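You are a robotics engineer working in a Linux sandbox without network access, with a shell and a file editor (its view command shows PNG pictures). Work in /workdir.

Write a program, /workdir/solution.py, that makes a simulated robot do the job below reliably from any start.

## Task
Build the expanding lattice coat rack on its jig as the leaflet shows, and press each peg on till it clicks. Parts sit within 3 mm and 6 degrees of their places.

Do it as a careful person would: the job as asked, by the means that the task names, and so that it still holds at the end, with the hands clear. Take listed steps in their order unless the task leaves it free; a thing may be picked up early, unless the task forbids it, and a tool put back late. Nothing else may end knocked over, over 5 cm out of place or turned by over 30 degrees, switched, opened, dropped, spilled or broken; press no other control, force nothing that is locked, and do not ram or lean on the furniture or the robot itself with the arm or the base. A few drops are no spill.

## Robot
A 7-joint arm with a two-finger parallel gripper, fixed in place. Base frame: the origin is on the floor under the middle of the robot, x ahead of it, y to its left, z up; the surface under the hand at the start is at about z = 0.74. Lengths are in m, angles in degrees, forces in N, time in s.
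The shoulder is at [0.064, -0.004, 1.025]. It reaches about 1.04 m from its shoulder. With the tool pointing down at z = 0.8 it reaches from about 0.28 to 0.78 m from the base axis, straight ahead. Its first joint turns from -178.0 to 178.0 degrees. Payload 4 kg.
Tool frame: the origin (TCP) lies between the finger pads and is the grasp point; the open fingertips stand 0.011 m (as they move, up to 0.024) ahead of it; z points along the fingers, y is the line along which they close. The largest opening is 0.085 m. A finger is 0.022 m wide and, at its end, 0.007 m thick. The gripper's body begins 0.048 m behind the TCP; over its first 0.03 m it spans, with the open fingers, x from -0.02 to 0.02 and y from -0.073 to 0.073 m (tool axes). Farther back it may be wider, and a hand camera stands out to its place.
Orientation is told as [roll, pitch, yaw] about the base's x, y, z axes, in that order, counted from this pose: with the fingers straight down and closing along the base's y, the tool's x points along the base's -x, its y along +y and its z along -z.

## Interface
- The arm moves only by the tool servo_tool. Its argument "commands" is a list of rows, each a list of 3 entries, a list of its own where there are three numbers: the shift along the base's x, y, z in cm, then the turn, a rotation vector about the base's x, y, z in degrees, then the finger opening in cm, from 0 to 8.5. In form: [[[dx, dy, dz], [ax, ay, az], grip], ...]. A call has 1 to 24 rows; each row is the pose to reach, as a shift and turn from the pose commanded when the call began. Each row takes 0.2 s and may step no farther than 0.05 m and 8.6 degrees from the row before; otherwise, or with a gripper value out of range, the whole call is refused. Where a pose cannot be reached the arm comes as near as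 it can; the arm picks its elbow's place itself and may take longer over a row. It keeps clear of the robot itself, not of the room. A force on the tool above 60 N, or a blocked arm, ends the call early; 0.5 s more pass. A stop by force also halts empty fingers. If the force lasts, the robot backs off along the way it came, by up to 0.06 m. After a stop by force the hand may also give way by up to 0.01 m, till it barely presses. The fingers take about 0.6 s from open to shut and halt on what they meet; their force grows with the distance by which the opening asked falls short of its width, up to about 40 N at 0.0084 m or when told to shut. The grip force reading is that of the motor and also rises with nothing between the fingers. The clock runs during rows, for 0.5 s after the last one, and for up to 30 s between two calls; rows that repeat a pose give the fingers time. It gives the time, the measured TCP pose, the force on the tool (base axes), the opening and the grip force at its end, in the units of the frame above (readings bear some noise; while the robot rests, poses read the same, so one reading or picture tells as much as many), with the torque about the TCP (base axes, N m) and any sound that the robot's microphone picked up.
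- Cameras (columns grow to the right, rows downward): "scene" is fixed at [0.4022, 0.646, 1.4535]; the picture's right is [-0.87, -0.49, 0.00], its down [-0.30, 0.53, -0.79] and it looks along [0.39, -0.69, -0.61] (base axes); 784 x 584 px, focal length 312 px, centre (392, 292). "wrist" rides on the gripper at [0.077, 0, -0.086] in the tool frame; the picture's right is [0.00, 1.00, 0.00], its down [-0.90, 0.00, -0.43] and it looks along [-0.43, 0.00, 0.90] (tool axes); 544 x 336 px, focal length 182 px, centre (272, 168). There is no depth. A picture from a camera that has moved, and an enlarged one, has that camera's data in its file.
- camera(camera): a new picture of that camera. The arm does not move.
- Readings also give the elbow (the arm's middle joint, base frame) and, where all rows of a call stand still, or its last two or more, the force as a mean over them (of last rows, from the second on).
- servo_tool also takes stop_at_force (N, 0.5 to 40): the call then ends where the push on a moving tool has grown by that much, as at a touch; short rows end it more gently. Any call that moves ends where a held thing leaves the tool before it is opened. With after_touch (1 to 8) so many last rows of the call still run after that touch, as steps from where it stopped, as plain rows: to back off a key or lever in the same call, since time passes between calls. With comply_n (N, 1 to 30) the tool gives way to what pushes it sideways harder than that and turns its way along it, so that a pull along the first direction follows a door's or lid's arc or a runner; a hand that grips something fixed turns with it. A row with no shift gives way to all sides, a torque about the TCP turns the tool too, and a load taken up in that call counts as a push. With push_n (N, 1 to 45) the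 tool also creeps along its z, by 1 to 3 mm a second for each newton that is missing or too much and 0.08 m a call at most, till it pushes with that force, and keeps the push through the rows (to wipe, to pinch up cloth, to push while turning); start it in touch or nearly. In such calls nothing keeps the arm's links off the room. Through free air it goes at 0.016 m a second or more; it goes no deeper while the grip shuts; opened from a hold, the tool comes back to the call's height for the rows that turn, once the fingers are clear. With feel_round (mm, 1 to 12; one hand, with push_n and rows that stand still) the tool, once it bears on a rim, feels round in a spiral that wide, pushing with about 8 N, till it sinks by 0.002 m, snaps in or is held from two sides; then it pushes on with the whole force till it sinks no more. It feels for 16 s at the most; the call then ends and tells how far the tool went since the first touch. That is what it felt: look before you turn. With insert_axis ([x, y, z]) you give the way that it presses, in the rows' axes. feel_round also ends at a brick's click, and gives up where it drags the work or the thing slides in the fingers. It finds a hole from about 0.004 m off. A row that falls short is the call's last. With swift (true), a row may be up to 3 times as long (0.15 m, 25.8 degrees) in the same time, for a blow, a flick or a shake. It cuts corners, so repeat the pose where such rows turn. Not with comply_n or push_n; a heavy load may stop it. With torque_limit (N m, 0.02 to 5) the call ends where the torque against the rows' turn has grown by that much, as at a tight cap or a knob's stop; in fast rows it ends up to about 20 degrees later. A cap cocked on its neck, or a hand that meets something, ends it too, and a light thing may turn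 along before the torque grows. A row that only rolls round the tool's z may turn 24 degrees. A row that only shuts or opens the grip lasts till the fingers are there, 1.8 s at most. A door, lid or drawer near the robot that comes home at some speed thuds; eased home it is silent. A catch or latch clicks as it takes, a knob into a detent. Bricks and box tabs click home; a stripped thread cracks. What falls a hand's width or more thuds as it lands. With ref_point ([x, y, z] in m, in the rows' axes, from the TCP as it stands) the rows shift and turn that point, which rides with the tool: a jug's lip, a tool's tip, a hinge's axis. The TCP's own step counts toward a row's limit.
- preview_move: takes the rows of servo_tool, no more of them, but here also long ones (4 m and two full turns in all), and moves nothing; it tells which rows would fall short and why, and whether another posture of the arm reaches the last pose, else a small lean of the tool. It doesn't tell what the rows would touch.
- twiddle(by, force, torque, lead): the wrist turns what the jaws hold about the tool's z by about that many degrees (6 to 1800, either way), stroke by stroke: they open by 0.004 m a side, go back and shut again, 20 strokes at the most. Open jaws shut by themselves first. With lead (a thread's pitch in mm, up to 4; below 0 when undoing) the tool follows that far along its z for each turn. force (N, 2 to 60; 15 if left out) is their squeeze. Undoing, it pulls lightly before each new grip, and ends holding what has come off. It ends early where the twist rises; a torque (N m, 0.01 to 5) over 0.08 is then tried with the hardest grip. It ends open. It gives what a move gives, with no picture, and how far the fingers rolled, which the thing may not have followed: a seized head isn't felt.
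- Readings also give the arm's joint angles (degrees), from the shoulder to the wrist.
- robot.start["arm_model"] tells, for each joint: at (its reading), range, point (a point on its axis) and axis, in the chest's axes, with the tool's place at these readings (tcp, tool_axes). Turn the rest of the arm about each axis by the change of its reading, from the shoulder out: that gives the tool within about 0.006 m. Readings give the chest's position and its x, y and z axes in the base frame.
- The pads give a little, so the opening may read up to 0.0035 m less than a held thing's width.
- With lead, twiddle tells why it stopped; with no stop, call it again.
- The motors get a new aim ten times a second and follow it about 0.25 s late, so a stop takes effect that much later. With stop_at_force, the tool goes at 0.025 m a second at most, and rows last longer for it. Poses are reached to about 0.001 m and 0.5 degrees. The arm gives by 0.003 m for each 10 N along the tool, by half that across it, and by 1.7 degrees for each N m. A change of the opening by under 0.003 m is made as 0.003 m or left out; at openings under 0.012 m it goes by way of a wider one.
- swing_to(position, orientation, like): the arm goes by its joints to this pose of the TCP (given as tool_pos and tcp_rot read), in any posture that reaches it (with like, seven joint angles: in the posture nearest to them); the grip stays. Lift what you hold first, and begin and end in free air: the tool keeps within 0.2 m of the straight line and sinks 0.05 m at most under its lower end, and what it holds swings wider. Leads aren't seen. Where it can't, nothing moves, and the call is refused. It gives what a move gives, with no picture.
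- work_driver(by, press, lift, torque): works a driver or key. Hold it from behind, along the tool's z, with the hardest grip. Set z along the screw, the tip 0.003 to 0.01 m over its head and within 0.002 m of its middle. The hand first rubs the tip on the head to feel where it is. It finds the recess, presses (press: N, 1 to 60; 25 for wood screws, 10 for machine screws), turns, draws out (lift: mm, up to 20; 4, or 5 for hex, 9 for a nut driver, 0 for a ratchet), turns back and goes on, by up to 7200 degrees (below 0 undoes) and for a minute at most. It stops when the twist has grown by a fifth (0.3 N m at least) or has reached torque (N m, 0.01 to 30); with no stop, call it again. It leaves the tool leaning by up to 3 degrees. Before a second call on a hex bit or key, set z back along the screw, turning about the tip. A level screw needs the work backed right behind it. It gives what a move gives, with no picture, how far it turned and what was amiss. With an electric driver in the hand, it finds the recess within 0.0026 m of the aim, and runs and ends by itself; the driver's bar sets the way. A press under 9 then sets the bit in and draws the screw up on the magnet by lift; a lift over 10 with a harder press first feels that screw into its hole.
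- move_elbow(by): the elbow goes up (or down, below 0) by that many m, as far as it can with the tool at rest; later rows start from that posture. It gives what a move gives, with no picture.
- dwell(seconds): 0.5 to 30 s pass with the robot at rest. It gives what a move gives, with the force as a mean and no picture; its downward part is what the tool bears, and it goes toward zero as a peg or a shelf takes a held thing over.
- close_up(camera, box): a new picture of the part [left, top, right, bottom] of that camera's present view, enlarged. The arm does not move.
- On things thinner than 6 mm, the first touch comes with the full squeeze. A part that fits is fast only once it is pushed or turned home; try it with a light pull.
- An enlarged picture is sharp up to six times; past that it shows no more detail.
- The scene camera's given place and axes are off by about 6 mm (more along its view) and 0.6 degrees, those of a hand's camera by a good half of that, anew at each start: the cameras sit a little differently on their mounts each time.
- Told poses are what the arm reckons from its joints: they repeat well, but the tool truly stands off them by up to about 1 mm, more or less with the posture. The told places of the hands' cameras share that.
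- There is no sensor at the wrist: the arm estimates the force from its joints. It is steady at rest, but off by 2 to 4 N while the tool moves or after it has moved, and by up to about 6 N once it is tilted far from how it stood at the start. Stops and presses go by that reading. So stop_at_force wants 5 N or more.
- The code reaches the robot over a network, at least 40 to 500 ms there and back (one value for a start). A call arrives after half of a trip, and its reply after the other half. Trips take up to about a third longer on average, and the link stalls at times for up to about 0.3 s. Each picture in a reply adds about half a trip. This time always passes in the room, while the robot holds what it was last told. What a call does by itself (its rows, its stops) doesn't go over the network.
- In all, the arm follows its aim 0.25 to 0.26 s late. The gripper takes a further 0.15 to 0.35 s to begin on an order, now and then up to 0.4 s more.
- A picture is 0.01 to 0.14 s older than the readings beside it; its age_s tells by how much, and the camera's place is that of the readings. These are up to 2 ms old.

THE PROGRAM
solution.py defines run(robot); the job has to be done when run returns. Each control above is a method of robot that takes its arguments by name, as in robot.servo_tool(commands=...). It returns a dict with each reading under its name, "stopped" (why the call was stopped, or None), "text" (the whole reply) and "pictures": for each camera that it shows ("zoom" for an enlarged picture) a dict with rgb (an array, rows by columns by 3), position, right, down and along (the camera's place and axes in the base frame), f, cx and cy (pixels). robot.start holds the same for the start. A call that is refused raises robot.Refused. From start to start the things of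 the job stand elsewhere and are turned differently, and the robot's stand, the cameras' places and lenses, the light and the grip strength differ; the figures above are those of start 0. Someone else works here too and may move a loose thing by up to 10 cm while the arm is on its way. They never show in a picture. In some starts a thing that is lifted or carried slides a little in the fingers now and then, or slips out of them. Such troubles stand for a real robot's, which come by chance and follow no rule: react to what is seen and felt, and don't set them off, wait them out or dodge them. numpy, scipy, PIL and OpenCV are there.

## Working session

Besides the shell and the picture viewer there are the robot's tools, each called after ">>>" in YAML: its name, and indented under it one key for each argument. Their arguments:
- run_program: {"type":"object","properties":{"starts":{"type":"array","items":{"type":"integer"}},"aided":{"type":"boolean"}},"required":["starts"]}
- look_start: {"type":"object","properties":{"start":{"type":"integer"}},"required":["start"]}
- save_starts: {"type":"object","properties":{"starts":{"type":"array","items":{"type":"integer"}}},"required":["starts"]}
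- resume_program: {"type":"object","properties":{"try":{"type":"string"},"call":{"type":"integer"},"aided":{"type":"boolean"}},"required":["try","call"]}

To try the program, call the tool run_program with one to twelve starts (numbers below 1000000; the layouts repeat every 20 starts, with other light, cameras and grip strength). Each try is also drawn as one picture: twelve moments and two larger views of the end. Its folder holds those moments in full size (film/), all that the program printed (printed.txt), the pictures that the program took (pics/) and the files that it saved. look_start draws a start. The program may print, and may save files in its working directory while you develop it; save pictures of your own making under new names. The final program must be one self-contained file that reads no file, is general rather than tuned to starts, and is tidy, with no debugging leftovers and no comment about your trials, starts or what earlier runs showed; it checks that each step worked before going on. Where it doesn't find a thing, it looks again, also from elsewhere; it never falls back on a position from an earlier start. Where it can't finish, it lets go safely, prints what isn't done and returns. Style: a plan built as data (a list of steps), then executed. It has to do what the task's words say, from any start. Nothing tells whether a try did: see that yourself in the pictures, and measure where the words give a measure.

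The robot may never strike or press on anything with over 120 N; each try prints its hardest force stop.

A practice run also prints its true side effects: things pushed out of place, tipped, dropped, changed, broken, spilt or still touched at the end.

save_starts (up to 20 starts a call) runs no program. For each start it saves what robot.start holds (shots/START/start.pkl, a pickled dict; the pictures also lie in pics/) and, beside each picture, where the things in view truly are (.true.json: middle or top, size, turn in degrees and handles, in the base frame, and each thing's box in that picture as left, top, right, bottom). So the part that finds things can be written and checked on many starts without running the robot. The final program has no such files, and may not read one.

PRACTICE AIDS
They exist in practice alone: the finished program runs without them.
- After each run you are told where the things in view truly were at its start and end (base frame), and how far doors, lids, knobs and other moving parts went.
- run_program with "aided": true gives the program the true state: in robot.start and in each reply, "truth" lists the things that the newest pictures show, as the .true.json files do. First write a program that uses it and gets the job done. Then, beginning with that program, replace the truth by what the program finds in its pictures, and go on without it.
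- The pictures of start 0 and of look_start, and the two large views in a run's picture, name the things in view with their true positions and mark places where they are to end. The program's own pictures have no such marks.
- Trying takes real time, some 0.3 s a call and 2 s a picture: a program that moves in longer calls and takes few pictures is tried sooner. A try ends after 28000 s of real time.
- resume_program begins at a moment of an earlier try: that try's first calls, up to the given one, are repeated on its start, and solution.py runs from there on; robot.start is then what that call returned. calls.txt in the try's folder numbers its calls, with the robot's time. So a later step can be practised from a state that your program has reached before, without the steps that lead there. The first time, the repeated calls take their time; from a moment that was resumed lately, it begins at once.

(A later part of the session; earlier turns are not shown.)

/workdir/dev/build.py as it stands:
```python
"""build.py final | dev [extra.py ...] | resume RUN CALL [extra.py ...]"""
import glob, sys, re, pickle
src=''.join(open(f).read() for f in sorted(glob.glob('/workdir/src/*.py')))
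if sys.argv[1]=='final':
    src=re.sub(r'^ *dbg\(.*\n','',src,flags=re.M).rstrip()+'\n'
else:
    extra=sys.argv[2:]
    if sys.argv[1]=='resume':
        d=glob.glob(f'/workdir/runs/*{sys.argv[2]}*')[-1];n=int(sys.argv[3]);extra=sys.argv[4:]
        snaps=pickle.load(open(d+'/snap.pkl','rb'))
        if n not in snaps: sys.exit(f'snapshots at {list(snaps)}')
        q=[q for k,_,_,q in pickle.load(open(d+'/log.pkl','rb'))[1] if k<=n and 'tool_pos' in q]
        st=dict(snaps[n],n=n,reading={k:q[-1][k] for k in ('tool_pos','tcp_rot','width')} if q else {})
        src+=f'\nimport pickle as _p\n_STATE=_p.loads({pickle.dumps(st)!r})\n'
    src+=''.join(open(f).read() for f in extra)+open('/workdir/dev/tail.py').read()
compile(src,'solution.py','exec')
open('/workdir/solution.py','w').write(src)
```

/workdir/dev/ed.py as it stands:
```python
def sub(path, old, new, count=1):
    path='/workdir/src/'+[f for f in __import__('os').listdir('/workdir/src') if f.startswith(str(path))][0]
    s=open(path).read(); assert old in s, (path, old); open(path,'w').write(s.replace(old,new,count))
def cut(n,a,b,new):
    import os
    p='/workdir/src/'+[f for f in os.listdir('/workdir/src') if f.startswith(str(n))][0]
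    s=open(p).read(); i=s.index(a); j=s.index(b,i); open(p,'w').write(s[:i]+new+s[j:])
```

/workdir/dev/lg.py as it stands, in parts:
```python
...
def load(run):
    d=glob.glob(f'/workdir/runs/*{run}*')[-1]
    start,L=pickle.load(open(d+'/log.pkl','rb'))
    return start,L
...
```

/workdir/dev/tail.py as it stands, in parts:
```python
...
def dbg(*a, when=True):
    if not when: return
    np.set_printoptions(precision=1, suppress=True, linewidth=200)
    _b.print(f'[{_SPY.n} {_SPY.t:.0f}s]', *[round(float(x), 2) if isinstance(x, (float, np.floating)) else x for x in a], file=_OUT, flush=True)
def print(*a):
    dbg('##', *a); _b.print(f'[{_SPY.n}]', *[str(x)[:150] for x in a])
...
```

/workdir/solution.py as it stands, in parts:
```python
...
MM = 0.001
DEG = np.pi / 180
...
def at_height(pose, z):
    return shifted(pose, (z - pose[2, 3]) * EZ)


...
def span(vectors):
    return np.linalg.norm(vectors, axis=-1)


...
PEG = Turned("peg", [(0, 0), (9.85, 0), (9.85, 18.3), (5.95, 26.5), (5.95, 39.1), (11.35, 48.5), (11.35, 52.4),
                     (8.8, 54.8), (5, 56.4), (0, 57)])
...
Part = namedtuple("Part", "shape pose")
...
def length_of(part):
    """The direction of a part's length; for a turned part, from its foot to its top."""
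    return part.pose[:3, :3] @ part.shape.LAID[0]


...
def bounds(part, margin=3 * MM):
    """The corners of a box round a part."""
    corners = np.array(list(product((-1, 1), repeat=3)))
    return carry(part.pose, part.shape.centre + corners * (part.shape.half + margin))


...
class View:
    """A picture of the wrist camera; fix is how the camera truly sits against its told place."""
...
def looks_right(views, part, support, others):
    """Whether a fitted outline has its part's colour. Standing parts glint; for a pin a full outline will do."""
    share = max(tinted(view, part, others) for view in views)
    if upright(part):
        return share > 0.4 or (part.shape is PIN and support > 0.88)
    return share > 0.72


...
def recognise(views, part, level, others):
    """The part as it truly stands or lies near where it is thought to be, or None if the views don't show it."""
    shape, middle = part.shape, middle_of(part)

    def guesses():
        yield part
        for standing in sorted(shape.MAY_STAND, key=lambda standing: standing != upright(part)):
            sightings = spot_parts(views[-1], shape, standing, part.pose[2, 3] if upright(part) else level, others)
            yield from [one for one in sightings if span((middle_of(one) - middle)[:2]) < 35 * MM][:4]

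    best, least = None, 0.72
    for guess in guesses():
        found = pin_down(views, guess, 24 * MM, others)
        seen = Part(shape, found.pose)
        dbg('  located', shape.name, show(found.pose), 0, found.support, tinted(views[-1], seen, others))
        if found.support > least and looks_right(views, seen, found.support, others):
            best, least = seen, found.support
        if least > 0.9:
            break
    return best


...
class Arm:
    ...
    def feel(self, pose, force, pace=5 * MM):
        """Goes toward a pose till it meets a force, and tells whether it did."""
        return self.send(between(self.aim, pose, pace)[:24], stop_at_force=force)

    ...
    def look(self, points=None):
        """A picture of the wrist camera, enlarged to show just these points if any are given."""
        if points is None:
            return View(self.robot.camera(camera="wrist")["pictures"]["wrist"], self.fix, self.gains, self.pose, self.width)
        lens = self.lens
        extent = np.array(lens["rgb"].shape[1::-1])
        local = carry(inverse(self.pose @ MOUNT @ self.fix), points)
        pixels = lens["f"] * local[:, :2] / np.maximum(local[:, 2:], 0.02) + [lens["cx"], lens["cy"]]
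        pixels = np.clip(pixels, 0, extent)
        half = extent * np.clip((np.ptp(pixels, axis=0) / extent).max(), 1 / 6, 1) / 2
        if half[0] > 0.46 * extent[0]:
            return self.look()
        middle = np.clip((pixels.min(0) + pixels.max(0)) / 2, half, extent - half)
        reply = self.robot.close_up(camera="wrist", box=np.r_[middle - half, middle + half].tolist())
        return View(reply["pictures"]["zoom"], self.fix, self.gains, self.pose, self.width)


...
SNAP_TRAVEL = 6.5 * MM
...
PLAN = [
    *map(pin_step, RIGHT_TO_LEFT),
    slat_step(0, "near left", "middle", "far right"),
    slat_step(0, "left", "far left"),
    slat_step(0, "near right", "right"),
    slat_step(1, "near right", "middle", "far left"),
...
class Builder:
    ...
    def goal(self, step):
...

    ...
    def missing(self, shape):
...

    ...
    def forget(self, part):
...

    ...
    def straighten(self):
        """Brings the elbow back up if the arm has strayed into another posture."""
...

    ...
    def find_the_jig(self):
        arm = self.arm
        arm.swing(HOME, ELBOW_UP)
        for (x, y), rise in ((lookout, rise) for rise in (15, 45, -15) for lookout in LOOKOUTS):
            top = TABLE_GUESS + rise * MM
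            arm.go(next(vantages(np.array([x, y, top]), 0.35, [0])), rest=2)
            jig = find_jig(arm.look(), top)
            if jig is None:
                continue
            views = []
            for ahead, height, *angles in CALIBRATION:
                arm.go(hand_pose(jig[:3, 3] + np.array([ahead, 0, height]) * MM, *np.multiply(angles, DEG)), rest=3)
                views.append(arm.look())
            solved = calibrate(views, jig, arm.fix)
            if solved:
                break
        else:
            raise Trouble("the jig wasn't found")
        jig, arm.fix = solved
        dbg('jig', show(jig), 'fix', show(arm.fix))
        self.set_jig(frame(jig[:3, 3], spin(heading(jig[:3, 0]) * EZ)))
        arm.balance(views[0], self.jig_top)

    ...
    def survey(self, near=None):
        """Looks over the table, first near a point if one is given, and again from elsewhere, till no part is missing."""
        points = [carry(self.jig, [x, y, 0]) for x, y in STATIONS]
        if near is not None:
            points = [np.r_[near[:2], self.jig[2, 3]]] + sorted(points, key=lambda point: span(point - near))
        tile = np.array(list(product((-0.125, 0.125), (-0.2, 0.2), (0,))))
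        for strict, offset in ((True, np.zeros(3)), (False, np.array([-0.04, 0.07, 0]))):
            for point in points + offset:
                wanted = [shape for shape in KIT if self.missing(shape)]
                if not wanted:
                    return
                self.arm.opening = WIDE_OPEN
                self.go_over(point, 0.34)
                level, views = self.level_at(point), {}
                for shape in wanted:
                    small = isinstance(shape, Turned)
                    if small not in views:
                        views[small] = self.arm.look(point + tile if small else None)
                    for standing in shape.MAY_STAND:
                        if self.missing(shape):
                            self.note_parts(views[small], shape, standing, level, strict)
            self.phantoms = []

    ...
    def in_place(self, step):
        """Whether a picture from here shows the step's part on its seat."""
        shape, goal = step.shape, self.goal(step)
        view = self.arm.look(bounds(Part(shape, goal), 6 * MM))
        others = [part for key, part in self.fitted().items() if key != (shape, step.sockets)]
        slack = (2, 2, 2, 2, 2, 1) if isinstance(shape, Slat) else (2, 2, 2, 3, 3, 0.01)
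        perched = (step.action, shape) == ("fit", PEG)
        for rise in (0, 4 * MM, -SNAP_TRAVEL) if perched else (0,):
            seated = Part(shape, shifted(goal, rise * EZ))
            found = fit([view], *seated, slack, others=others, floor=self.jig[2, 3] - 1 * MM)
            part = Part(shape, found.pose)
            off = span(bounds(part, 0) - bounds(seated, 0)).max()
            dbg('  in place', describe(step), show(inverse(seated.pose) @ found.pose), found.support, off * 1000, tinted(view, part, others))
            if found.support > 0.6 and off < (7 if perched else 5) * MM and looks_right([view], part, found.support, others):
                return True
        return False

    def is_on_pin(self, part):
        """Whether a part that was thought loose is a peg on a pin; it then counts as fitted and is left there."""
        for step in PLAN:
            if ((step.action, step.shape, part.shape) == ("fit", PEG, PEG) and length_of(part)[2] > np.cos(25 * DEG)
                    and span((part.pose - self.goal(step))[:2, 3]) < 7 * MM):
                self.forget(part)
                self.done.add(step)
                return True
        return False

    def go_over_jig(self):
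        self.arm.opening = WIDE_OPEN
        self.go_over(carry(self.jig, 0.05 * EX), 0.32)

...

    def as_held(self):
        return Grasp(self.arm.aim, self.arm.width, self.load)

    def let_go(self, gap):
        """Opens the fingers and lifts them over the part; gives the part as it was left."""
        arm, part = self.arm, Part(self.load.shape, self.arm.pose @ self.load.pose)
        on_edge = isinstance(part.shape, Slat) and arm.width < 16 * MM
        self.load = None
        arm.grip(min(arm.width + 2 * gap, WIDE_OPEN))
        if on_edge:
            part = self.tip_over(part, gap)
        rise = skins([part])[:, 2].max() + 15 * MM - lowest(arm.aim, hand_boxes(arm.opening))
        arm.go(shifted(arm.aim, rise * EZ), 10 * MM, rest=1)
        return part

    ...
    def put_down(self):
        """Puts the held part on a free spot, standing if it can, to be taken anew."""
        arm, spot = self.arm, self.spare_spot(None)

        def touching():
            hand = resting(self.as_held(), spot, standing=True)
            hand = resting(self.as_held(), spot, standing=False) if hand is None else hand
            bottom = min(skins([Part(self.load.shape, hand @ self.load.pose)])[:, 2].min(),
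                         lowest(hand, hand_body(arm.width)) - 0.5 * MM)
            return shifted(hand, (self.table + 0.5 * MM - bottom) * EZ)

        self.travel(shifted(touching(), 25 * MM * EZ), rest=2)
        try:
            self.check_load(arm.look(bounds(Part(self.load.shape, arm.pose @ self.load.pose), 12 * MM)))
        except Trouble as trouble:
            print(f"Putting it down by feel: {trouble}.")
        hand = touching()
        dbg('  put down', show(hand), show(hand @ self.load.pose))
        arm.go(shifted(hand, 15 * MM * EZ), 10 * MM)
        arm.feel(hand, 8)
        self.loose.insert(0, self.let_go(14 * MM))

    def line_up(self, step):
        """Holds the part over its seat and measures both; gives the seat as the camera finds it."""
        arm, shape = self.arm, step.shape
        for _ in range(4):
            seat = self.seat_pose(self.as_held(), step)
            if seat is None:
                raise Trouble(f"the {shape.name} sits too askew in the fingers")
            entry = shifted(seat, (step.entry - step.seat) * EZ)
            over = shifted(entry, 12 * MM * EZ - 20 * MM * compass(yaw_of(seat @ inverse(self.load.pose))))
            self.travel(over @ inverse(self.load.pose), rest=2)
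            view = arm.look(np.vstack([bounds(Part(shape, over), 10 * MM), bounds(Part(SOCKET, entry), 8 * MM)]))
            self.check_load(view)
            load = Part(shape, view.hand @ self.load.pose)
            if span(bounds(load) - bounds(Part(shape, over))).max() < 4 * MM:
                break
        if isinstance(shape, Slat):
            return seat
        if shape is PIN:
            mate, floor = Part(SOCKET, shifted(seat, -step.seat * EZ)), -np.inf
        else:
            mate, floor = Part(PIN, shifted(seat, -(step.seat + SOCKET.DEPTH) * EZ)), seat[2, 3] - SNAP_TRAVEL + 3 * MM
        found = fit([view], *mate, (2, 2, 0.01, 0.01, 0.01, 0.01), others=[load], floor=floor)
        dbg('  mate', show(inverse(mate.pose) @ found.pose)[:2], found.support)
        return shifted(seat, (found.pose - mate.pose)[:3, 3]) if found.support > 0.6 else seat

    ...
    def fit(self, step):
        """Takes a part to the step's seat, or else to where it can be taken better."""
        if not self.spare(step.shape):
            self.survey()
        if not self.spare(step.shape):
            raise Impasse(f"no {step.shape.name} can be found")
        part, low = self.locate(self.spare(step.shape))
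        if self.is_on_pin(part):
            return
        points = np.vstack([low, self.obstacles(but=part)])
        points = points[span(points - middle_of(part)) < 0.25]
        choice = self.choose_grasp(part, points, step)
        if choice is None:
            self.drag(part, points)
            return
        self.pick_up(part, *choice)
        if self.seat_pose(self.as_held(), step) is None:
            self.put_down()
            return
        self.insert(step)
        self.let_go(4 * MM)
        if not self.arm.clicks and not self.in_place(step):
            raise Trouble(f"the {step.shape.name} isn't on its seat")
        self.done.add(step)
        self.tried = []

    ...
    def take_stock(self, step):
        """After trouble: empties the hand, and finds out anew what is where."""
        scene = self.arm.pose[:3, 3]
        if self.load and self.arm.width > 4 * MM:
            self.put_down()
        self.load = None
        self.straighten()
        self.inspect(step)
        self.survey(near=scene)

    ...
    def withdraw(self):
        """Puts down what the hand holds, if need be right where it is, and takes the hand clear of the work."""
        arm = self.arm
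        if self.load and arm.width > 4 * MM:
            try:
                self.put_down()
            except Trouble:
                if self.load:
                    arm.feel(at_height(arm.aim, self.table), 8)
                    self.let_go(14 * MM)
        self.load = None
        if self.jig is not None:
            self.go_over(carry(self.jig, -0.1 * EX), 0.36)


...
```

View /workdir/runs/019_start14/film.png

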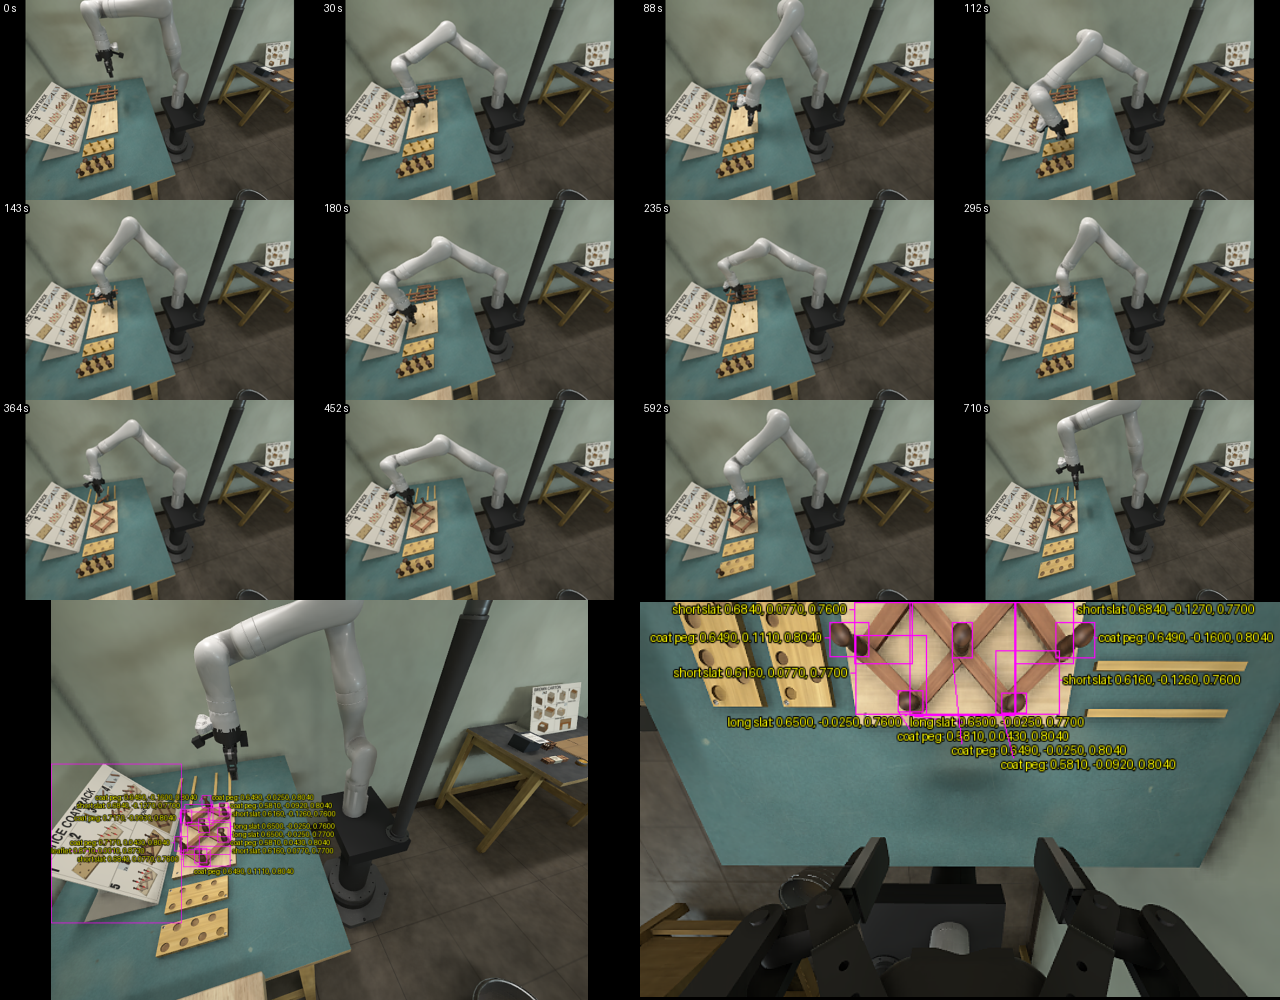

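```bash
cd /workdir && cat > dev/margins.py <<'E'
import re,sys,glob,collections
import numpy as np
runs=[d for p in sys.argv[1:] for d in sorted(glob.glob(f'/workdir/runs/{p}*'))]
R=collections.defaultdict(list)
for d in runs:
    tag=d.split('/')[-1]; step=''; last=None
    for l in open(d+'/dbg.txt'):
        m=re.match(r'\[(\d+) \d+s\] (.*)',l); n,t=m[1],m[2]
        if not t.startswith((' ','#','!')): step=t.split(' at ')[0].replace('fit the ','').replace('press the ','press ')
        v=[float(x) for x in re.findall(r'-?\d+\.?\d*',t)]
        w=f'{tag[-8:]}:{n}'; t=t.strip()
        if t.startswith('in place') and v[-3]>.5: R['in place support '+step].append((v[-3],w)); R['in place -off '+step].append((-v[-2],w)); R['in place tint '+step].append((v[-1],w))
        elif t.startswith('in hand'): R['in hand '+step].append((v[-2],w))
        elif t.startswith('mate'): R['mate '+step].append((v[-1],w)); R['mate -off '+step].append((-round(np.hypot(*v[:2]),1),w))
        elif t.startswith('still'): R['still '+step].append((v[-1],w))
        elif t.startswith('located'): last=(v[-2],w)
        elif t.startswith('grasp') and last: R['located '+step].append(last)
        elif t.startswith('down'): R['down -proud '+step].append((-v[2],w))
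        elif t.startswith('twisted'): R[f'twisted{v[0]} -proud '+step].append((-v[3],w))
        elif t.startswith('press ') and len(v)>6 and v[-1]: R['snap -depth'].append((-v[0],w))
        elif t.startswith('press ') and len(v)>6: R['press -force'].append((-v[6],w))
        elif t.startswith('leaflet'): R['leaflet'].append((v[-1],w))
for k in sorted(R):
    x=sorted(R[k]); print(f'{k:32s} n={len(x):3d} med={x[len(x)//2][0]:5.2f} ',' '.join(f'{a:g}@{b}' for a,b in x[:3]))
E
python dev/margins.py 019
```

```text
down -proud long slat            n= 12 med= 0.10  -0.3@_start14:232 -0.2@_start14:174 -0.1@_start10:178
down -proud peg                  n= 42 med=-2.20  -3.4@_start14:335 -3.3@_start10:314 -3.3@_start14:445
down -proud pin                  n= 42 med=-0.20  -3.8@_start19:83 -2.4@9_start4:47 -1@_start14:101
down -proud short slat           n= 24 med= 0.20  -1.9@_start19:194 -0.4@_start14:290 -0.2@9_start8:273
in hand long slat                n= 12 med= 0.97  0.84@_start12:230 0.94@_start12:173 0.94@_start14:230
in hand peg                      n= 44 med= 0.95  0.87@9_start8:350 0.89@_start14:363 0.9@_start14:490
in hand pin                      n= 42 med= 0.97  0.89@9_start4:45 0.92@_start12:154 0.93@9_start4:139
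in hand short slat               n= 28 med= 0.96  0.78@_start19:252 0.88@_start10:294 0.89@_start12:270
in place -off long slat          n= 12 med=-0.81  -1.13@_start12:235 -1.02@_start10:239 -0.95@9_start4:240
in place -off peg                n= 42 med=-1.04  -2.63@_start19:487 -1.93@_start10:406 -1.75@_start19:384
in place -off pin                n= 42 med=-2.37  -3.04@_start14:159 -2.94@_start12:159 -2.79@_start12:50
in place -off press peg          n= 42 med=-1.45  -3.79@_start12:468 -3.72@_start10:499 -2.81@_start14:544
in place -off short slat         n= 26 med=-0.94  -2.13@_start12:197 -1.7@_start10:299 -1.53@9_start4:296
in place support long slat       n= 12 med= 0.98  0.94@_start12:178 0.95@_start19:178 0.96@_start12:235
in place support peg             n= 42 med= 0.92  0.84@_start19:384 0.87@_start12:349 0.87@_start19:359
in place support pin             n= 42 med= 0.88  0.71@_start12:104 0.81@9_start8:161 0.81@9_start8:70
in place support press peg       n= 42 med= 0.92  0.78@_start12:468 0.8@9_start8:478 0.82@_start10:499
in place support short slat      n= 26 med= 0.97  0.85@_start12:275 0.88@_start14:273 0.9@_start19:312
in place tint long slat          n= 12 med= 0.99  0.99@9_start4:181 0.99@9_start4:240 0.99@9_start8:237
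in place tint peg                n= 42 med= 0.82  0.49@_start19:384 0.5@9_start4:370 0.59@_start10:378
in place tint pin                n= 42 med= 1.00  1@9_start4:108 1@9_start4:126 1@9_start4:144
in place tint press peg          n= 42 med= 0.83  0.49@_start10:504 0.54@_start10:500 0.6@9_start4:492
in place tint short slat         n= 26 med= 0.99  0.97@_start19:217 0.98@9_start8:198 0.98@_start10:200
leaflet                          n=  6 med= 0.81  0.77@_start14:23 0.79@_start12:23 0.81@9_start8:23
located long slat                n= 12 med= 0.99  0.98@_start19:221 0.99@9_start4:167 0.99@9_start8:165
located peg                      n= 45 med= 0.92  0.35@_start12:306 0.36@_start12:279 0.37@_start12:333
located pin                      n= 42 med= 0.97  0.44@_start19:128 0.55@9_start4:130 0.92@9_start4:112
located short slat               n= 29 med= 1.00  0.94@_start14:260 0.97@_start19:242 0.98@9_start8:242
mate -off peg                    n= 42 med=-0.40  -1.4@_start12:451 -0.8@9_start8:461 -0.7@9_start8:434
mate -off pin                    n= 42 med=-0.20  -0.6@_start12:154 -0.5@_start14:154 -0.4@9_start4:67
mate peg                         n= 42 med= 0.90  0.64@_start12:451 0.77@_start19:482 0.78@_start19:458
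mate pin                         n= 42 med= 1.00  1@9_start4:103 1@9_start4:121 1@9_start4:139
press -force                     n=177 med=-8.00  -23.2@_start14:458 -20.2@_start10:384 -20.1@_start10:467
snap -depth                      n= 42 med=-16.00  -20@9_start4:377 -20@9_start4:405 -20@9_start8:305
still long slat                  n= 12 med= 0.99  0.93@_start19:223 0.94@_start12:165 0.97@_start12:223
still peg                        n= 45 med= 0.84  0.72@_start12:281 0.72@_start19:318 0.74@9_start8:370
still pin                        n= 42 med= 0.86  0.79@_start10:149 0.8@_start12:128 0.83@_start12:110
still short slat                 n= 29 med= 0.99  0.93@_start19:244 0.96@_start12:185 0.97@9_start4:247
twisted4.5 -proud peg            n= 38 med= 0.20  -2.8@_start14:336 -2.4@_start14:446 -2.3@9_start8:323
twisted4.5 -proud pin            n=  3 med=-2.10  -2.3@9_start4:48 -2.1@9_start4:50 0.7@_start19:84
twisted8.0 -proud peg            n=  7 med= 0.80  0.2@_start14:338 0.2@_start14:448 0.7@9_start8:325
```

```bash
cd /workdir && python dev/build.py final && awk 'length>120 {print FILENAME": "FNR": "length}' solution.py; wc -l solution.py; python - <<'E'
import ast,re
src=open('/workdir/solution.py').read(); t=ast.parse(src)
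names=set()
for n in ast.walk(t):
    if isinstance(n,(ast.FunctionDef,ast.ClassDef)): names.add(n.name)
for n in t.body:
    if isinstance(n,ast.Assign):
        for x in ast.walk(n.targets[0]):
            if isinstance(x,ast.Name): names.add(x.id)
    if isinstance(n,(ast.Import,ast.ImportFrom)):
        for a in n.names: names.add(a.asname or a.name)
print([n for n in names if len(re.findall(r'\b'+n+r'\b',src))<2])
for f in ast.walk(t):
    if isinstance(f,ast.FunctionDef):
        st={x.id for x in ast.walk(f) if isinstance(x,ast.Name) and isinstance(x.ctx,ast.Store)}|{a.arg for a in f.args.args}
        ld={x.id for x in ast.walk(f) if isinstance(x,ast.Name) and isinstance(x.ctx,ast.Load)}
        u=st-ld-{'_','self'}
        if u: print(f.name,u)
E
```

```text
solution.py: 828: 124
solution.py: 1289: 122
solution.py: 1365: 125
1673 solution.py
[]
outline {'eye', 'gap'}
```

```bash
cd /workdir && awk -F'[][ ]' '$2>=366 && $2<=400' runs/018_start6/dbg.txt | cut -c1-150 | head -40; grep -n -B1 -A1 "isn't on its seat" runs/018_start11/dbg.txt | cut -c1-150
```

```text
[367 505s]   gripped 22.8 [-0.6 -0.3 -0.2  0.  -0.1 -0. ]
[371 512s]   as held [ 0.   0.3 -0.1 -0.9 -0.1  0. ] 0.94
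[371 512s]   in hand [ 0.   0.3 -0.1 -0.9 -0.1  0. ] 0.94 22.8
[371 512s]   mate [-0.2 -0.4] 0.9
[373 515s]   down [-0.   0.3  2.2  0.2  0.2  0. ] [-1.4  0.3  3.4]
[374 518s]   twisted 4.5 [-1.4  0.2 -0.6  0.  -0.3 -0. ] [0.7 0.3 0.5]
[378 521s]   in place fit the peg at near right [-0.1 -0.  -0.3 -0.8  1.9 -0. ] 0.94 2.08 0.71
[378 521s]   in place fit the peg at near right [-0.8 -0.1 -7.3 -1.   0.7 -0. ] 0.68 7.7 0.71
[378 521s]   in place fit the peg at near right [-0.1  0.   6.2 -0.8  1.8 -0. ] 0.94 6.91 0.71
[378 521s] ## Trying to fit the peg at near right: the peg isn't on its seat.
[378 521s] fit the peg at near right upset
[380 523s]   in place fit the peg at near right [-0.6  0.5 -1.1 -0.5  1.6 -0. ] 0.86 2.06 0.68
[380 523s]   in place fit the peg at near right [-0.5  0.6 -2.1  0.8 -0.1 -0. ] 0.49 2.46 0.74
[380 523s]   in place fit the peg at near right [-0.8  0.4  4.9 -0.4  1.6 -0. ] 0.87 5.35 0.68
[381 523s]   in place fit the short slat at near left - left [-0.1 -0.  -0.4 -0.1  0.1  0. ] 0.97 0.55 0.94
[382 523s]   in place fit the long slat at near right - middle - far left [ 0.   0.7 -1.2  4.4 -0.2 -0.4] 0.92 3.04 1.0
[384 526s]   spotted peg True [583.3 -91.2 780.4  -0.    0.   -0. ] 0 0.97 1.0 False
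[384 526s] fit the peg at near right 
[388 530s]   located peg [583.5 -91.2 781.8   0.   -0.   -0. ] 0 0.78 0.99
[388 530s]   located peg [583.5 -91.2 781.8   0.   -0.   -0. ] 0 0.78 0.99
[388 530s]   located peg [540.6 -96.5 756.4  -0.    0.   -0. ] 0 0.29 0.0
[388 530s]   located peg [ 561.3 -123.2  768.2 -176.1   75.6  -86.1] 0 0.28 0.47
[388 530s]   located peg [ 561.3 -123.2  768.2 -176.1   75.6  -86.1] 0 0.28 0.47
[388 530s]   grasp [583.5 -91.2 845.4 180.    0.    0. ] held [   0.    -0.    63.6 -180.     0.     0. ] 32.7
[390 537s]   still [-0.1 -0.5  0.  -0.5  0.2 -0. ] 0.76
[393 540s]   gripped 22.8 [-0.3 -0.9  0.2  0.3  0.1  0.1]
[397 544s]   as held [-0.6 -0.2 -4.4 -1.6 -2.3  0. ] 0.58
[397 544s]   in hand [ 10.7   0.5   2.1  -1.2 -10.9  -0. ] 0.95 22.8
[399 546s]   as held [-1.7  0.6 -3.4  0.6 -1.6 -0. ] 0.61
[399 546s]   in hand [ 11.4   1.7   1.4   1.9 -13.3  -0.3] 0.89 22.8
[399 546s] ## Trying to fit the peg at near right: the peg sits too askew in the fingers.
[399 546s] fit the peg at near right upset
209-[368 568s]   in place fit the peg at near right [-1.6 -0.8  2.4 -0.8  2.3 -0. ] 0.58 3.5 0.67
210:[368 568s] ## Trying to fit the peg at near right: the peg isn't on its seat.
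211-[368 568s] fit the peg at near right upset
```

```bash
cd /workdir && cat > /tmp/e.py <<'E'
exec(open('/workdir/dev/ed.py').read())
sub(40,'if least > 0.9:','if least > 0.86:')
sub(30,'return share > 0.4 or','return share > 0.3 or')
cut(70,'    def is_on_pin','    def go_over_jig','''    def pinned(self, part):
        """If a part is a peg that sits on a pin, the step that puts it there. It would lift the rack with it."""
        if part.shape is PEG and length_of(part)[2] > np.cos(25 * DEG):
            for step in PLAN:
                off = (part.pose - self.goal(step))[:3, 3]
                if (step.action, step.shape) == ("fit", PEG) and span(off[:2]) < 7 * MM and off[2] < 5 * MM:
                    return step
        return None

''')
sub(70,'''        if self.is_on_pin(part):
            return
''','''        if self.pinned(part):
            self.forget(part)
            self.done.add(self.pinned(part))
            return
''')
sub(70,'''    def line_up(self, step):
''','''    def empty_hand(self):
        if self.load and self.arm.width > 4 * MM:
            if self.pinned(self.carried()):
                self.let_go(4 * MM)
            else:
                self.put_down()
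        self.load = None

    def line_up(self, step):
''')
sub(70,'''    def as_held(self):
''','''    def carried(self):
        """The held part, where it is now."""
        return Part(self.load.shape, self.arm.pose @ self.load.pose)

    def as_held(self):
''')
sub(70,'arm, part = self.arm, Part(self.load.shape, self.arm.pose @ self.load.pose)','arm, part = self.arm, self.carried()')
sub(70,'bounds(Part(self.load.shape, arm.pose @ self.load.pose), 12 * MM)','bounds(self.carried(), 12 * MM)')
sub(70,'''        if self.load and self.arm.width > 4 * MM:
            self.put_down()
        self.load = None
        self.straighten()
''','''        self.empty_hand()
        self.straighten()
''')
cut(70,'''        arm = self.arm
        if self.load and arm.width > 4 * MM:
            try:''','        if self.jig is not None:','''        try:
            self.empty_hand()
        except Trouble:
            if self.load:
                self.arm.feel(at_height(self.arm.aim, self.table), 8)
                self.let_go(14 * MM)
''')
sub(70,'''        """Looks over the table, first near a point if one is given, and again from elsewhere, till no part is missing."""''',
'''        """Looks over the table till no part is missing: first near a point if one is given, twice if need be."""''')
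sub(50,'''            return View(self.robot.camera(camera="wrist")["pictures"]["wrist"], self.fix, self.gains, self.pose, self.width)
''','''            return self.view_of(self.robot.camera(camera="wrist")["pictures"]["wrist"])
''')
sub(50,'''        return View(reply["pictures"]["zoom"], self.fix, self.gains, self.pose, self.width)
''','''        return self.view_of(reply["pictures"]["zoom"])

    def view_of(self, picture):
        return View(picture, self.fix, self.gains, self.pose, self.width)
''')
sub(70,'''            if found.support > 0.6 and off < (7 if perched else 5) * MM and looks_right([view], part, found.support, others):
''','''            if found.support > 0.6 and off < limit and looks_right([view], part, found.support, others):
''')
sub(70,'''        perched = (step.action, shape) == ("fit", PEG)
        for rise in (0, 4 * MM, -SNAP_TRAVEL) if perched else (0,):
''','''        perched = (step.action, shape) == ("fit", PEG)
        rises, limit = ((0, 4 * MM, -SNAP_TRAVEL), 7 * MM) if perched else ((0,), 5 * MM)
        for rise in rises:
''')
E
python /tmp/e.py && python dev/build.py final && awk 'length>120 {print FILENAME": "FNR": "length}' solution.py; python dev/build.py dev && rm -rf /tmp/src_020 && cp -r src /tmp/src_020 && python -c "
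import runpy; runpy.run_path('/workdir/solution.py')" && rm -f dbg.txt
```

```text
(no output)
```

>>> run_program:
  starts: [21,23,35,26,33,31,20,27]

```text
start 21: the program ran to its end; ended at 622 s after 481 calls; force stops 0; side effects: none; picture: runs/020_start21/film.png
truly, at the start (base frame, m): pivot pin middle [0.596, 0.237, 0.766], turned -90.0 degrees; pivot pin middle [0.642, 0.237, 0.766], turned -90.0 degrees; pivot pin middle [0.688, 0.237, 0.766], turned -90.0 degrees; pivot pin middle [0.734, 0.236, 0.766], turned -92.0 degrees; pivot pin middle [0.619, 0.193, 0.766], turned -90.0 degrees; pivot pin middle [0.665, 0.193, 0.766], turned -90.0 degrees; pivot pin middle [0.711, 0.193, 0.766], turned -90.0 degrees; short slat middle [0.744, -0.459, 0.745], turned -4.0 degrees; long slat middle [0.685, -0.306, 0.755], turned 0.0 degrees; short slat middle [0.536, -0.448, 0.745], turned -26.0 degrees; short slat middle [0.762, -0.416, 0.755], turned -1.0 degrees; long slat middle [0.688, -0.241, 0.755], turned 0.0 degrees; short slat middle [0.597, -0.366, 0.755], turned 4.0 degrees; coat peg middle [0.596, 0.347, 0.775], turned 0.0 degrees; coat peg middle [0.642, 0.347, 0.775], turned 0.0 degrees; coat peg middle [0.688, 0.347, 0.775], turned 0.0 degrees
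truly, at the end (base frame, m): short slat middle [0.684, -0.127, 0.77], turned 45.0 degrees; long slat middle [0.65, -0.025, 0.77], turned 45.0 degrees; short slat middle [0.616, 0.077, 0.77], turned 44.0 degrees; short slat middle [0.616, -0.126, 0.76], turned -45.0 degrees; long slat middle [0.65, -0.025, 0.76], turned -45.0 degrees; short slat middle [0.684, 0.077, 0.76], turned -45.0 degrees; coat peg middle [0.581, 0.043, 0.805], turned 0.0 degrees; coat peg middle [0.649, -0.025, 0.804], turned 0.0 degrees; coat peg middle [0.717, 0.043, 0.804], turned 16.0 degrees; coat peg middle [0.649, 0.111, 0.804], turned 0.0 degrees; coat peg middle [0.717, -0.093, 0.804], turned 0.0 degrees; coat peg middle [0.649, -0.161, 0.804], turned 0.0 degrees; coat peg middle [0.581, -0.093, 0.804], turned 0.0 degrees
[481] The rack is built and every peg has clicked.

start 23: the program ran to its end; ended at 735 s after 484 calls; force stops 0; side effects: none; picture: runs/020_start23/film.png
truly, at the start (base frame, m): pivot pin middle [0.596, 0.237, 0.766], turned -87.0 degrees; pivot pin middle [0.642, 0.237, 0.766], turned -90.0 degrees; pivot pin middle [0.688, 0.237, 0.766], turned -90.0 degrees; pivot pin middle [0.734, 0.237, 0.766], turned -90.0 degrees; pivot pin middle [0.619, 0.193, 0.766], turned -90.0 degrees; pivot pin middle [0.665, 0.193, 0.766], turned -90.0 degrees; pivot pin middle [0.711, 0.193, 0.766], turned -90.0 degrees; short slat middle [0.783, -0.433, 0.755], turned -4.0 degrees; long slat middle [0.624, -0.301, 0.755], turned -4.0 degrees; short slat middle [0.614, -0.413, 0.755], turned 6.0 degrees; short slat middle [0.842, -0.33, 0.751], turned 0.0 degrees; long slat middle [0.685, -0.23, 0.755], turned -2.0 degrees; short slat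 middle [0.598, -0.357, 0.755], turned 1.0 degrees; coat peg middle [0.596, 0.347, 0.775], turned 0.0 degrees; coat peg middle [0.642, 0.347, 0.775], turned 0.0 degrees; coat peg middle [0.688, 0.347, 0.775], turned 0.0 degrees
truly, at the end (base frame, m): short slat middle [0.683, -0.127, 0.77], turned 45.0 degrees; long slat middle [0.65, -0.025, 0.77], turned 45.0 degrees; short slat middle [0.616, 0.077, 0.77], turned 45.0 degrees; short slat middle [0.616, -0.127, 0.76], turned -45.0 degrees; long slat middle [0.65, -0.025, 0.76], turned -45.0 degrees; short slat middle [0.684, 0.077, 0.76], turned -45.0 degrees; coat peg middle [0.581, 0.043, 0.804], turned -1.0 degrees; coat peg middle [0.649, -0.025, 0.804], turned 0.0 degrees; coat peg middle [0.717, 0.043, 0.804], turned 0.0 degrees; coat peg middle [0.649, 0.111, 0.804], turned 0.0 degrees; coat peg middle [0.717, -0.093, 0.804], turned 0.0 degrees; coat peg middle [0.649, -0.161, 0.804], turned 0.0 degrees; coat peg middle [0.582, -0.093, 0.804], turned 0.0 degrees
[484] The rack is built and every peg has clicked.

start 35: the program ran to its end; ended at 644 s after 474 calls; force stops 0; side effects: none; picture: runs/020_start35/film.png
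truly, at the start (base frame, m): pivot pin middle [0.596, 0.237, 0.766], turned -90.0 degrees; pivot pin middle [0.642, 0.237, 0.766], turned -90.0 degrees; pivot pin middle [0.688, 0.237, 0.766], turned -90.0 degrees; pivot pin middle [0.734, 0.237, 0.766], turned -90.0 degrees; pivot pin middle [0.619, 0.193, 0.766], turned -90.0 degrees; pivot pin middle [0.665, 0.193, 0.766], turned -90.0 degrees; pivot pin middle [0.711, 0.193, 0.766], turned -90.0 degrees; short slat middle [0.747, -0.414, 0.755], turned 2.0 degrees; long slat middle [0.685, -0.306, 0.755], turned 0.0 degrees; short slat middle [0.588, -0.465, 0.745], turned 6.0 degrees; short slat middle [0.758, -0.36, 0.755], turned 2.0 degrees; long slat middle [0.652, -0.233, 0.755], turned 9.0 degrees; short slat middle [0.603, -0.358, 0.755], turned -13.0 degrees; coat peg middle [0.596, 0.347, 0.775], turned 0.0 degrees; coat peg middle [0.642, 0.347, 0.775], turned 0.0 degrees; coat peg middle [0.688, 0.347, 0.775], turned 0.0 degrees
truly, at the end (base frame, m): short slat middle [0.616, 0.077, 0.77], turned 45.0 degrees; long slat middle [0.649, -0.025, 0.77], turned 45.0 degrees; short slat middle [0.684, -0.127, 0.77], turned 45.0 degrees; short slat middle [0.616, -0.127, 0.76], turned -45.0 degrees; long slat middle [0.65, -0.025, 0.76], turned -45.0 degrees; short slat middle [0.684, 0.077, 0.76], turned -45.0 degrees; coat peg middle [0.581, 0.043, 0.804], turned 0.0 degrees; coat peg middle [0.649, -0.024, 0.804], turned 0.0 degrees; coat peg middle [0.717, 0.043, 0.804], turned 0.0 degrees; coat peg middle [0.65, 0.111, 0.804], turned 0.0 degrees; coat peg middle [0.717, -0.093, 0.804], turned -1.0 degrees; coat peg middle [0.65, -0.16, 0.804], turned 0.0 degrees; coat peg middle [0.582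, -0.093, 0.805], turned 0.0 degrees; leaflet middle [0.892, 0.039, 0.873], turned -94.0 degrees
[474] The rack is built and every peg has clicked.

start 26: the program ran to its end; ended at 707 s after 534 calls; force stops 0; side effects: none; picture: runs/020_start26/film.png
truly, at the start (base frame, m): pivot pin middle [0.596, 0.237, 0.766], turned -90.0 degrees; pivot pin middle [0.642, 0.237, 0.766], turned -90.0 degrees; pivot pin middle [0.688, 0.237, 0.766], turned -90.0 degrees; pivot pin middle [0.734, 0.237, 0.766], turned -90.0 degrees; pivot pin middle [0.619, 0.193, 0.766], turned -90.0 degrees; pivot pin middle [0.665, 0.193, 0.766], turned -90.0 degrees; pivot pin middle [0.711, 0.193, 0.766], turned -90.0 degrees; short slat middle [0.757, -0.424, 0.755], turned 13.0 degrees; long slat middle [0.685, -0.306, 0.755], turned 0.0 degrees; short slat middle [0.593, -0.457, 0.75], turned -4.0 degrees; short slat middle [0.751, -0.357, 0.755], turned -2.0 degrees; long slat middle [0.627, -0.229, 0.755], turned -9.0 degrees; short slat middle [0.527, -0.387, 0.751], turned 17.0 degrees; coat peg middle [0.596, 0.347, 0.775], turned 0.0 degrees; coat peg middle [0.642, 0.347, 0.775], turned 0.0 degrees; coat peg middle [0.688, 0.347, 0.775], turned 0.0 degrees
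truly, at the end (base frame, m): short slat middle [0.616, 0.077, 0.77], turned 45.0 degrees; long slat middle [0.65, -0.025, 0.77], turned 45.0 degrees; short slat middle [0.684, -0.127, 0.77], turned 45.0 degrees; short slat middle [0.684, 0.077, 0.76], turned -45.0 degrees; long slat middle [0.65, -0.025, 0.76], turned -45.0 degrees; short slat middle [0.616, -0.127, 0.76], turned -45.0 degrees; coat peg middle [0.581, 0.043, 0.804], turned 10.0 degrees; coat peg middle [0.649, -0.025, 0.804], turned 0.0 degrees; coat peg middle [0.717, 0.043, 0.804], turned -1.0 degrees; coat peg middle [0.649, 0.111, 0.804], turned 13.0 degrees; coat peg middle [0.717, -0.093, 0.804], turned -1.0 degrees; coat peg middle [0.65, -0.161, 0.804], turned 0.0 degrees; coat peg middle [0.581, -0.093, 0.804], turned 0.0 degrees
[286] Trying to fit the short slat at right - far right: the arm stopped: stopped in row 5: the held thing left the tool; the commanded pose is now the meas
[465] Trying to fit the peg at near left: the arm stopped: stopped in row 9: the held thing left the tool; the commanded pose is now the measured one.
[534] The rack is built and every peg has clicked.

start 33: the program ran to its end; ended at 611 s after 480 calls; force stops 0; side effects: none; picture: runs/020_start33/film.png
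truly, at the start (base frame, m): pivot pin middle [0.596, 0.237, 0.766], turned -90.0 degrees; pivot pin middle [0.642, 0.237, 0.766], turned -90.0 degrees; pivot pin middle [0.688, 0.237, 0.766], turned -90.0 degrees; pivot pin middle [0.734, 0.237, 0.766], turned -90.0 degrees; pivot pin middle [0.619, 0.193, 0.766], turned -90.0 degrees; pivot pin middle [0.665, 0.193, 0.766], turned -90.0 degrees; pivot pin middle [0.711, 0.194, 0.766], turned -93.0 degrees; short slat middle [0.78, -0.425, 0.755], turned 15.0 degrees; long slat middle [0.685, -0.306, 0.755], turned 0.0 degrees; short slat middle [0.531, -0.453, 0.745], turned -12.0 degrees; short slat middle [0.774, -0.351, 0.755], turned 5.0 degrees; long slat middle [0.624, -0.242, 0.755], turned 9.0 degrees; short slat middle [0.616, -0.385, 0.755], turned 5.0 degrees; coat peg middle [0.596, 0.347, 0.775], turned 0.0 degrees; coat peg middle [0.642, 0.347, 0.775], turned 0.0 degrees; coat peg middle [0.688, 0.347, 0.775], turned 0.0 degrees
truly, at the end (base frame, m): short slat middle [0.616, 0.077, 0.77], turned 45.0 degrees; long slat middle [0.65, -0.025, 0.77], turned 45.0 degrees; short slat middle [0.683, -0.127, 0.77], turned 45.0 degrees; short slat middle [0.684, 0.077, 0.76], turned -45.0 degrees; long slat middle [0.65, -0.025, 0.76], turned -45.0 degrees; short slat middle [0.616, -0.127, 0.76], turned -45.0 degrees; coat peg middle [0.582, 0.043, 0.805], turned 0.0 degrees; coat peg middle [0.65, -0.025, 0.804], turned 0.0 degrees; coat peg middle [0.717, 0.043, 0.804], turned -1.0 degrees; coat peg middle [0.649, 0.111, 0.804], turned 0.0 degrees; coat peg middle [0.717, -0.092, 0.804], turned 0.0 degrees; coat peg middle [0.649, -0.16, 0.804], turned 0.0 degrees; coat peg middle [0.581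, -0.092, 0.804], turned 0.0 degrees
[480] The rack is built and every peg has clicked.

start 31: the program ran to its end; ended at 936 s after 543 calls; force stops 0; side effects: none; picture: runs/020_start31/film.png
truly, at the start (base frame, m): pivot pin middle [0.596, 0.237, 0.766], turned -90.0 degrees; pivot pin middle [0.642, 0.237, 0.766], turned -90.0 degrees; pivot pin middle [0.688, 0.237, 0.766], turned -90.0 degrees; pivot pin middle [0.734, 0.237, 0.766], turned -90.0 degrees; pivot pin middle [0.619, 0.193, 0.766], turned -90.0 degrees; pivot pin middle [0.665, 0.193, 0.766], turned -90.0 degrees; pivot pin middle [0.711, 0.193, 0.766], turned -90.0 degrees; short slat middle [0.764, -0.461, 0.751], turned 22.0 degrees; long slat middle [0.686, -0.311, 0.755], turned -4.0 degrees; short slat middle [0.536, -0.431, 0.752], turned 11.0 degrees; short slat middle [0.771, -0.371, 0.755], turned 9.0 degrees; long slat middle [0.685, -0.25, 0.755], turned 0.0 degrees; short slat middle [0.608, -0.362, 0.755], turned -2.0 degrees; coat peg middle [0.596, 0.347, 0.775], turned 0.0 degrees; coat peg middle [0.642, 0.347, 0.775], turned 0.0 degrees; coat peg middle [0.688, 0.347, 0.775], turned 0.0 degrees
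truly, at the end (base frame, m): short slat middle [0.683, -0.127, 0.77], turned 45.0 degrees; long slat middle [0.65, -0.025, 0.77], turned 45.0 degrees; short slat middle [0.615, 0.077, 0.77], turned 45.0 degrees; short slat middle [0.616, -0.127, 0.76], turned -45.0 degrees; long slat middle [0.65, -0.025, 0.76], turned -45.0 degrees; short slat middle [0.684, 0.077, 0.76], turned -45.0 degrees; coat peg middle [0.582, 0.043, 0.804], turned 18.0 degrees; coat peg middle [0.649, -0.025, 0.804], turned 0.0 degrees; coat peg middle [0.717, 0.043, 0.804], turned -4.0 degrees; coat peg middle [0.649, 0.111, 0.804], turned 0.0 degrees; coat peg middle [0.717, -0.093, 0.804], turned 0.0 degrees; coat peg middle [0.649, -0.16, 0.804], turned 0.0 degrees; coat peg middle [0.581, -0.093, 0.804], turned 0.0 degrees
[267] Trying to fit the short slat at right - far right: the short slat isn't properly between the fingers.
[543] The rack is built and every peg has clicked.

start 20: the program ran to its end; ended at 756 s after 478 calls; force stops 0; side effects: none; picture: runs/020_start20/film.png
truly, at the start (base frame, m): pivot pin middle [0.596, 0.237, 0.766], turned -90.0 degrees; pivot pin middle [0.642, 0.237, 0.766], turned -90.0 degrees; pivot pin middle [0.688, 0.237, 0.766], turned -90.0 degrees; pivot pin middle [0.734, 0.237, 0.766], turned -90.0 degrees; pivot pin middle [0.619, 0.193, 0.766], turned -90.0 degrees; pivot pin middle [0.665, 0.193, 0.766], turned -90.0 degrees; pivot pin middle [0.711, 0.193, 0.766], turned -90.0 degrees; short slat middle [0.774, -0.416, 0.755], turned 12.0 degrees; long slat middle [0.686, -0.316, 0.755], turned 3.0 degrees; short slat middle [0.611, -0.469, 0.745], turned 6.0 degrees; short slat middle [0.767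, -0.362, 0.755], turned 0.0 degrees; long slat middle [0.718, -0.233, 0.755], turned 2.0 degrees; short slat middle [0.593, -0.391, 0.755], turned -1.0 degrees; coat peg middle [0.596, 0.347, 0.775], turned 0.0 degrees; coat peg middle [0.642, 0.347, 0.775], turned 0.0 degrees; coat peg middle [0.688, 0.347, 0.775], turned 0.0 degrees
truly, at the end (base frame, m): short slat middle [0.615, 0.077, 0.77], turned 45.0 degrees; long slat middle [0.649, -0.025, 0.77], turned 45.0 degrees; short slat middle [0.683, -0.127, 0.77], turned 45.0 degrees; short slat middle [0.684, 0.077, 0.76], turned -45.0 degrees; long slat middle [0.65, -0.025, 0.76], turned -45.0 degrees; short slat middle [0.616, -0.127, 0.76], turned -45.0 degrees; coat peg middle [0.581, 0.043, 0.804], turned 0.0 degrees; coat peg middle [0.649, -0.025, 0.804], turned 0.0 degrees; coat peg middle [0.717, 0.043, 0.804], turned 0.0 degrees; coat peg middle [0.649, 0.111, 0.804], turned 0.0 degrees; coat peg middle [0.717, -0.092, 0.804], turned 0.0 degrees; coat peg middle [0.65, -0.161, 0.804], turned 0.0 degrees; coat peg middle [0.581, -0.093, 0.804], turned -1.0 degrees
[478] The rack is built and every peg has clicked.

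start 27: the program ran to its end; ended at 824 s after 596 calls; force stops 0; side effects: none; picture: runs/020_start27/film.png
truly, at the start (base frame, m): pivot pin middle [0.596, 0.237, 0.766], turned -90.0 degrees; pivot pin middle [0.642, 0.237, 0.766], turned -90.0 degrees; pivot pin middle [0.688, 0.237, 0.766], turned -90.0 degrees; pivot pin middle [0.734, 0.237, 0.766], turned -90.0 degrees; pivot pin middle [0.619, 0.193, 0.766], turned -90.0 degrees; pivot pin middle [0.666, 0.193, 0.766], turned -93.0 degrees; pivot pin middle [0.711, 0.193, 0.766], turned -90.0 degrees; short slat middle [0.82, -0.442, 0.753], turned -2.0 degrees; long slat middle [0.751, -0.306, 0.755], turned 8.0 degrees; short slat middle [0.617, -0.454, 0.75], turned 1.0 degrees; short slat middle [0.836, -0.378, 0.752], turned 5.0 degrees; long slat middle [0.615, -0.216, 0.75], turned -1.0 degrees; short slat middle [0.545, -0.309, 0.752], turned -33.0 degrees; coat peg middle [0.596, 0.347, 0.775], turned 0.0 degrees; coat peg middle [0.642, 0.347, 0.775], turned 0.0 degrees; coat peg middle [0.688, 0.347, 0.775], turned 0.0 degrees
truly, at the end (base frame, m): short slat middle [0.684, -0.127, 0.77], turned 45.0 degrees; long slat middle [0.649, -0.025, 0.77], turned 45.0 degrees; short slat middle [0.616, 0.077, 0.77], turned 45.0 degrees; short slat middle [0.616, -0.127, 0.76], turned -45.0 degrees; long slat middle [0.65, -0.025, 0.76], turned 135.0 degrees; short slat middle [0.684, 0.077, 0.76], turned -45.0 degrees; coat peg middle [0.581, 0.043, 0.805], turned 0.0 degrees; coat peg middle [0.649, -0.025, 0.804], turned 0.0 degrees; coat peg middle [0.717, 0.043, 0.804], turned 67.0 degrees; coat peg middle [0.649, 0.111, 0.804], turned -1.0 degrees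; coat peg middle [0.717, -0.093, 0.804], turned 0.0 degrees; coat peg middle [0.649, -0.16, 0.804], turned 0.0 degrees; coat peg middle [0.581, -0.093, 0.804], turned -11.0 degrees; leaflet middle [0.877, 0.077, 0.873], turned -92.0 degrees
[315] Trying to fit the short slat at right - far right: the arm stopped: stopped in row 5: the held thing left the tool; the commanded pose is now the meas
[464] Trying to fit the peg at far left: the arm stopped: stopped in row 6: the held thing left the tool; the commanded pose is now the measured one.
[596] The rack is built and every peg has clicked.
```

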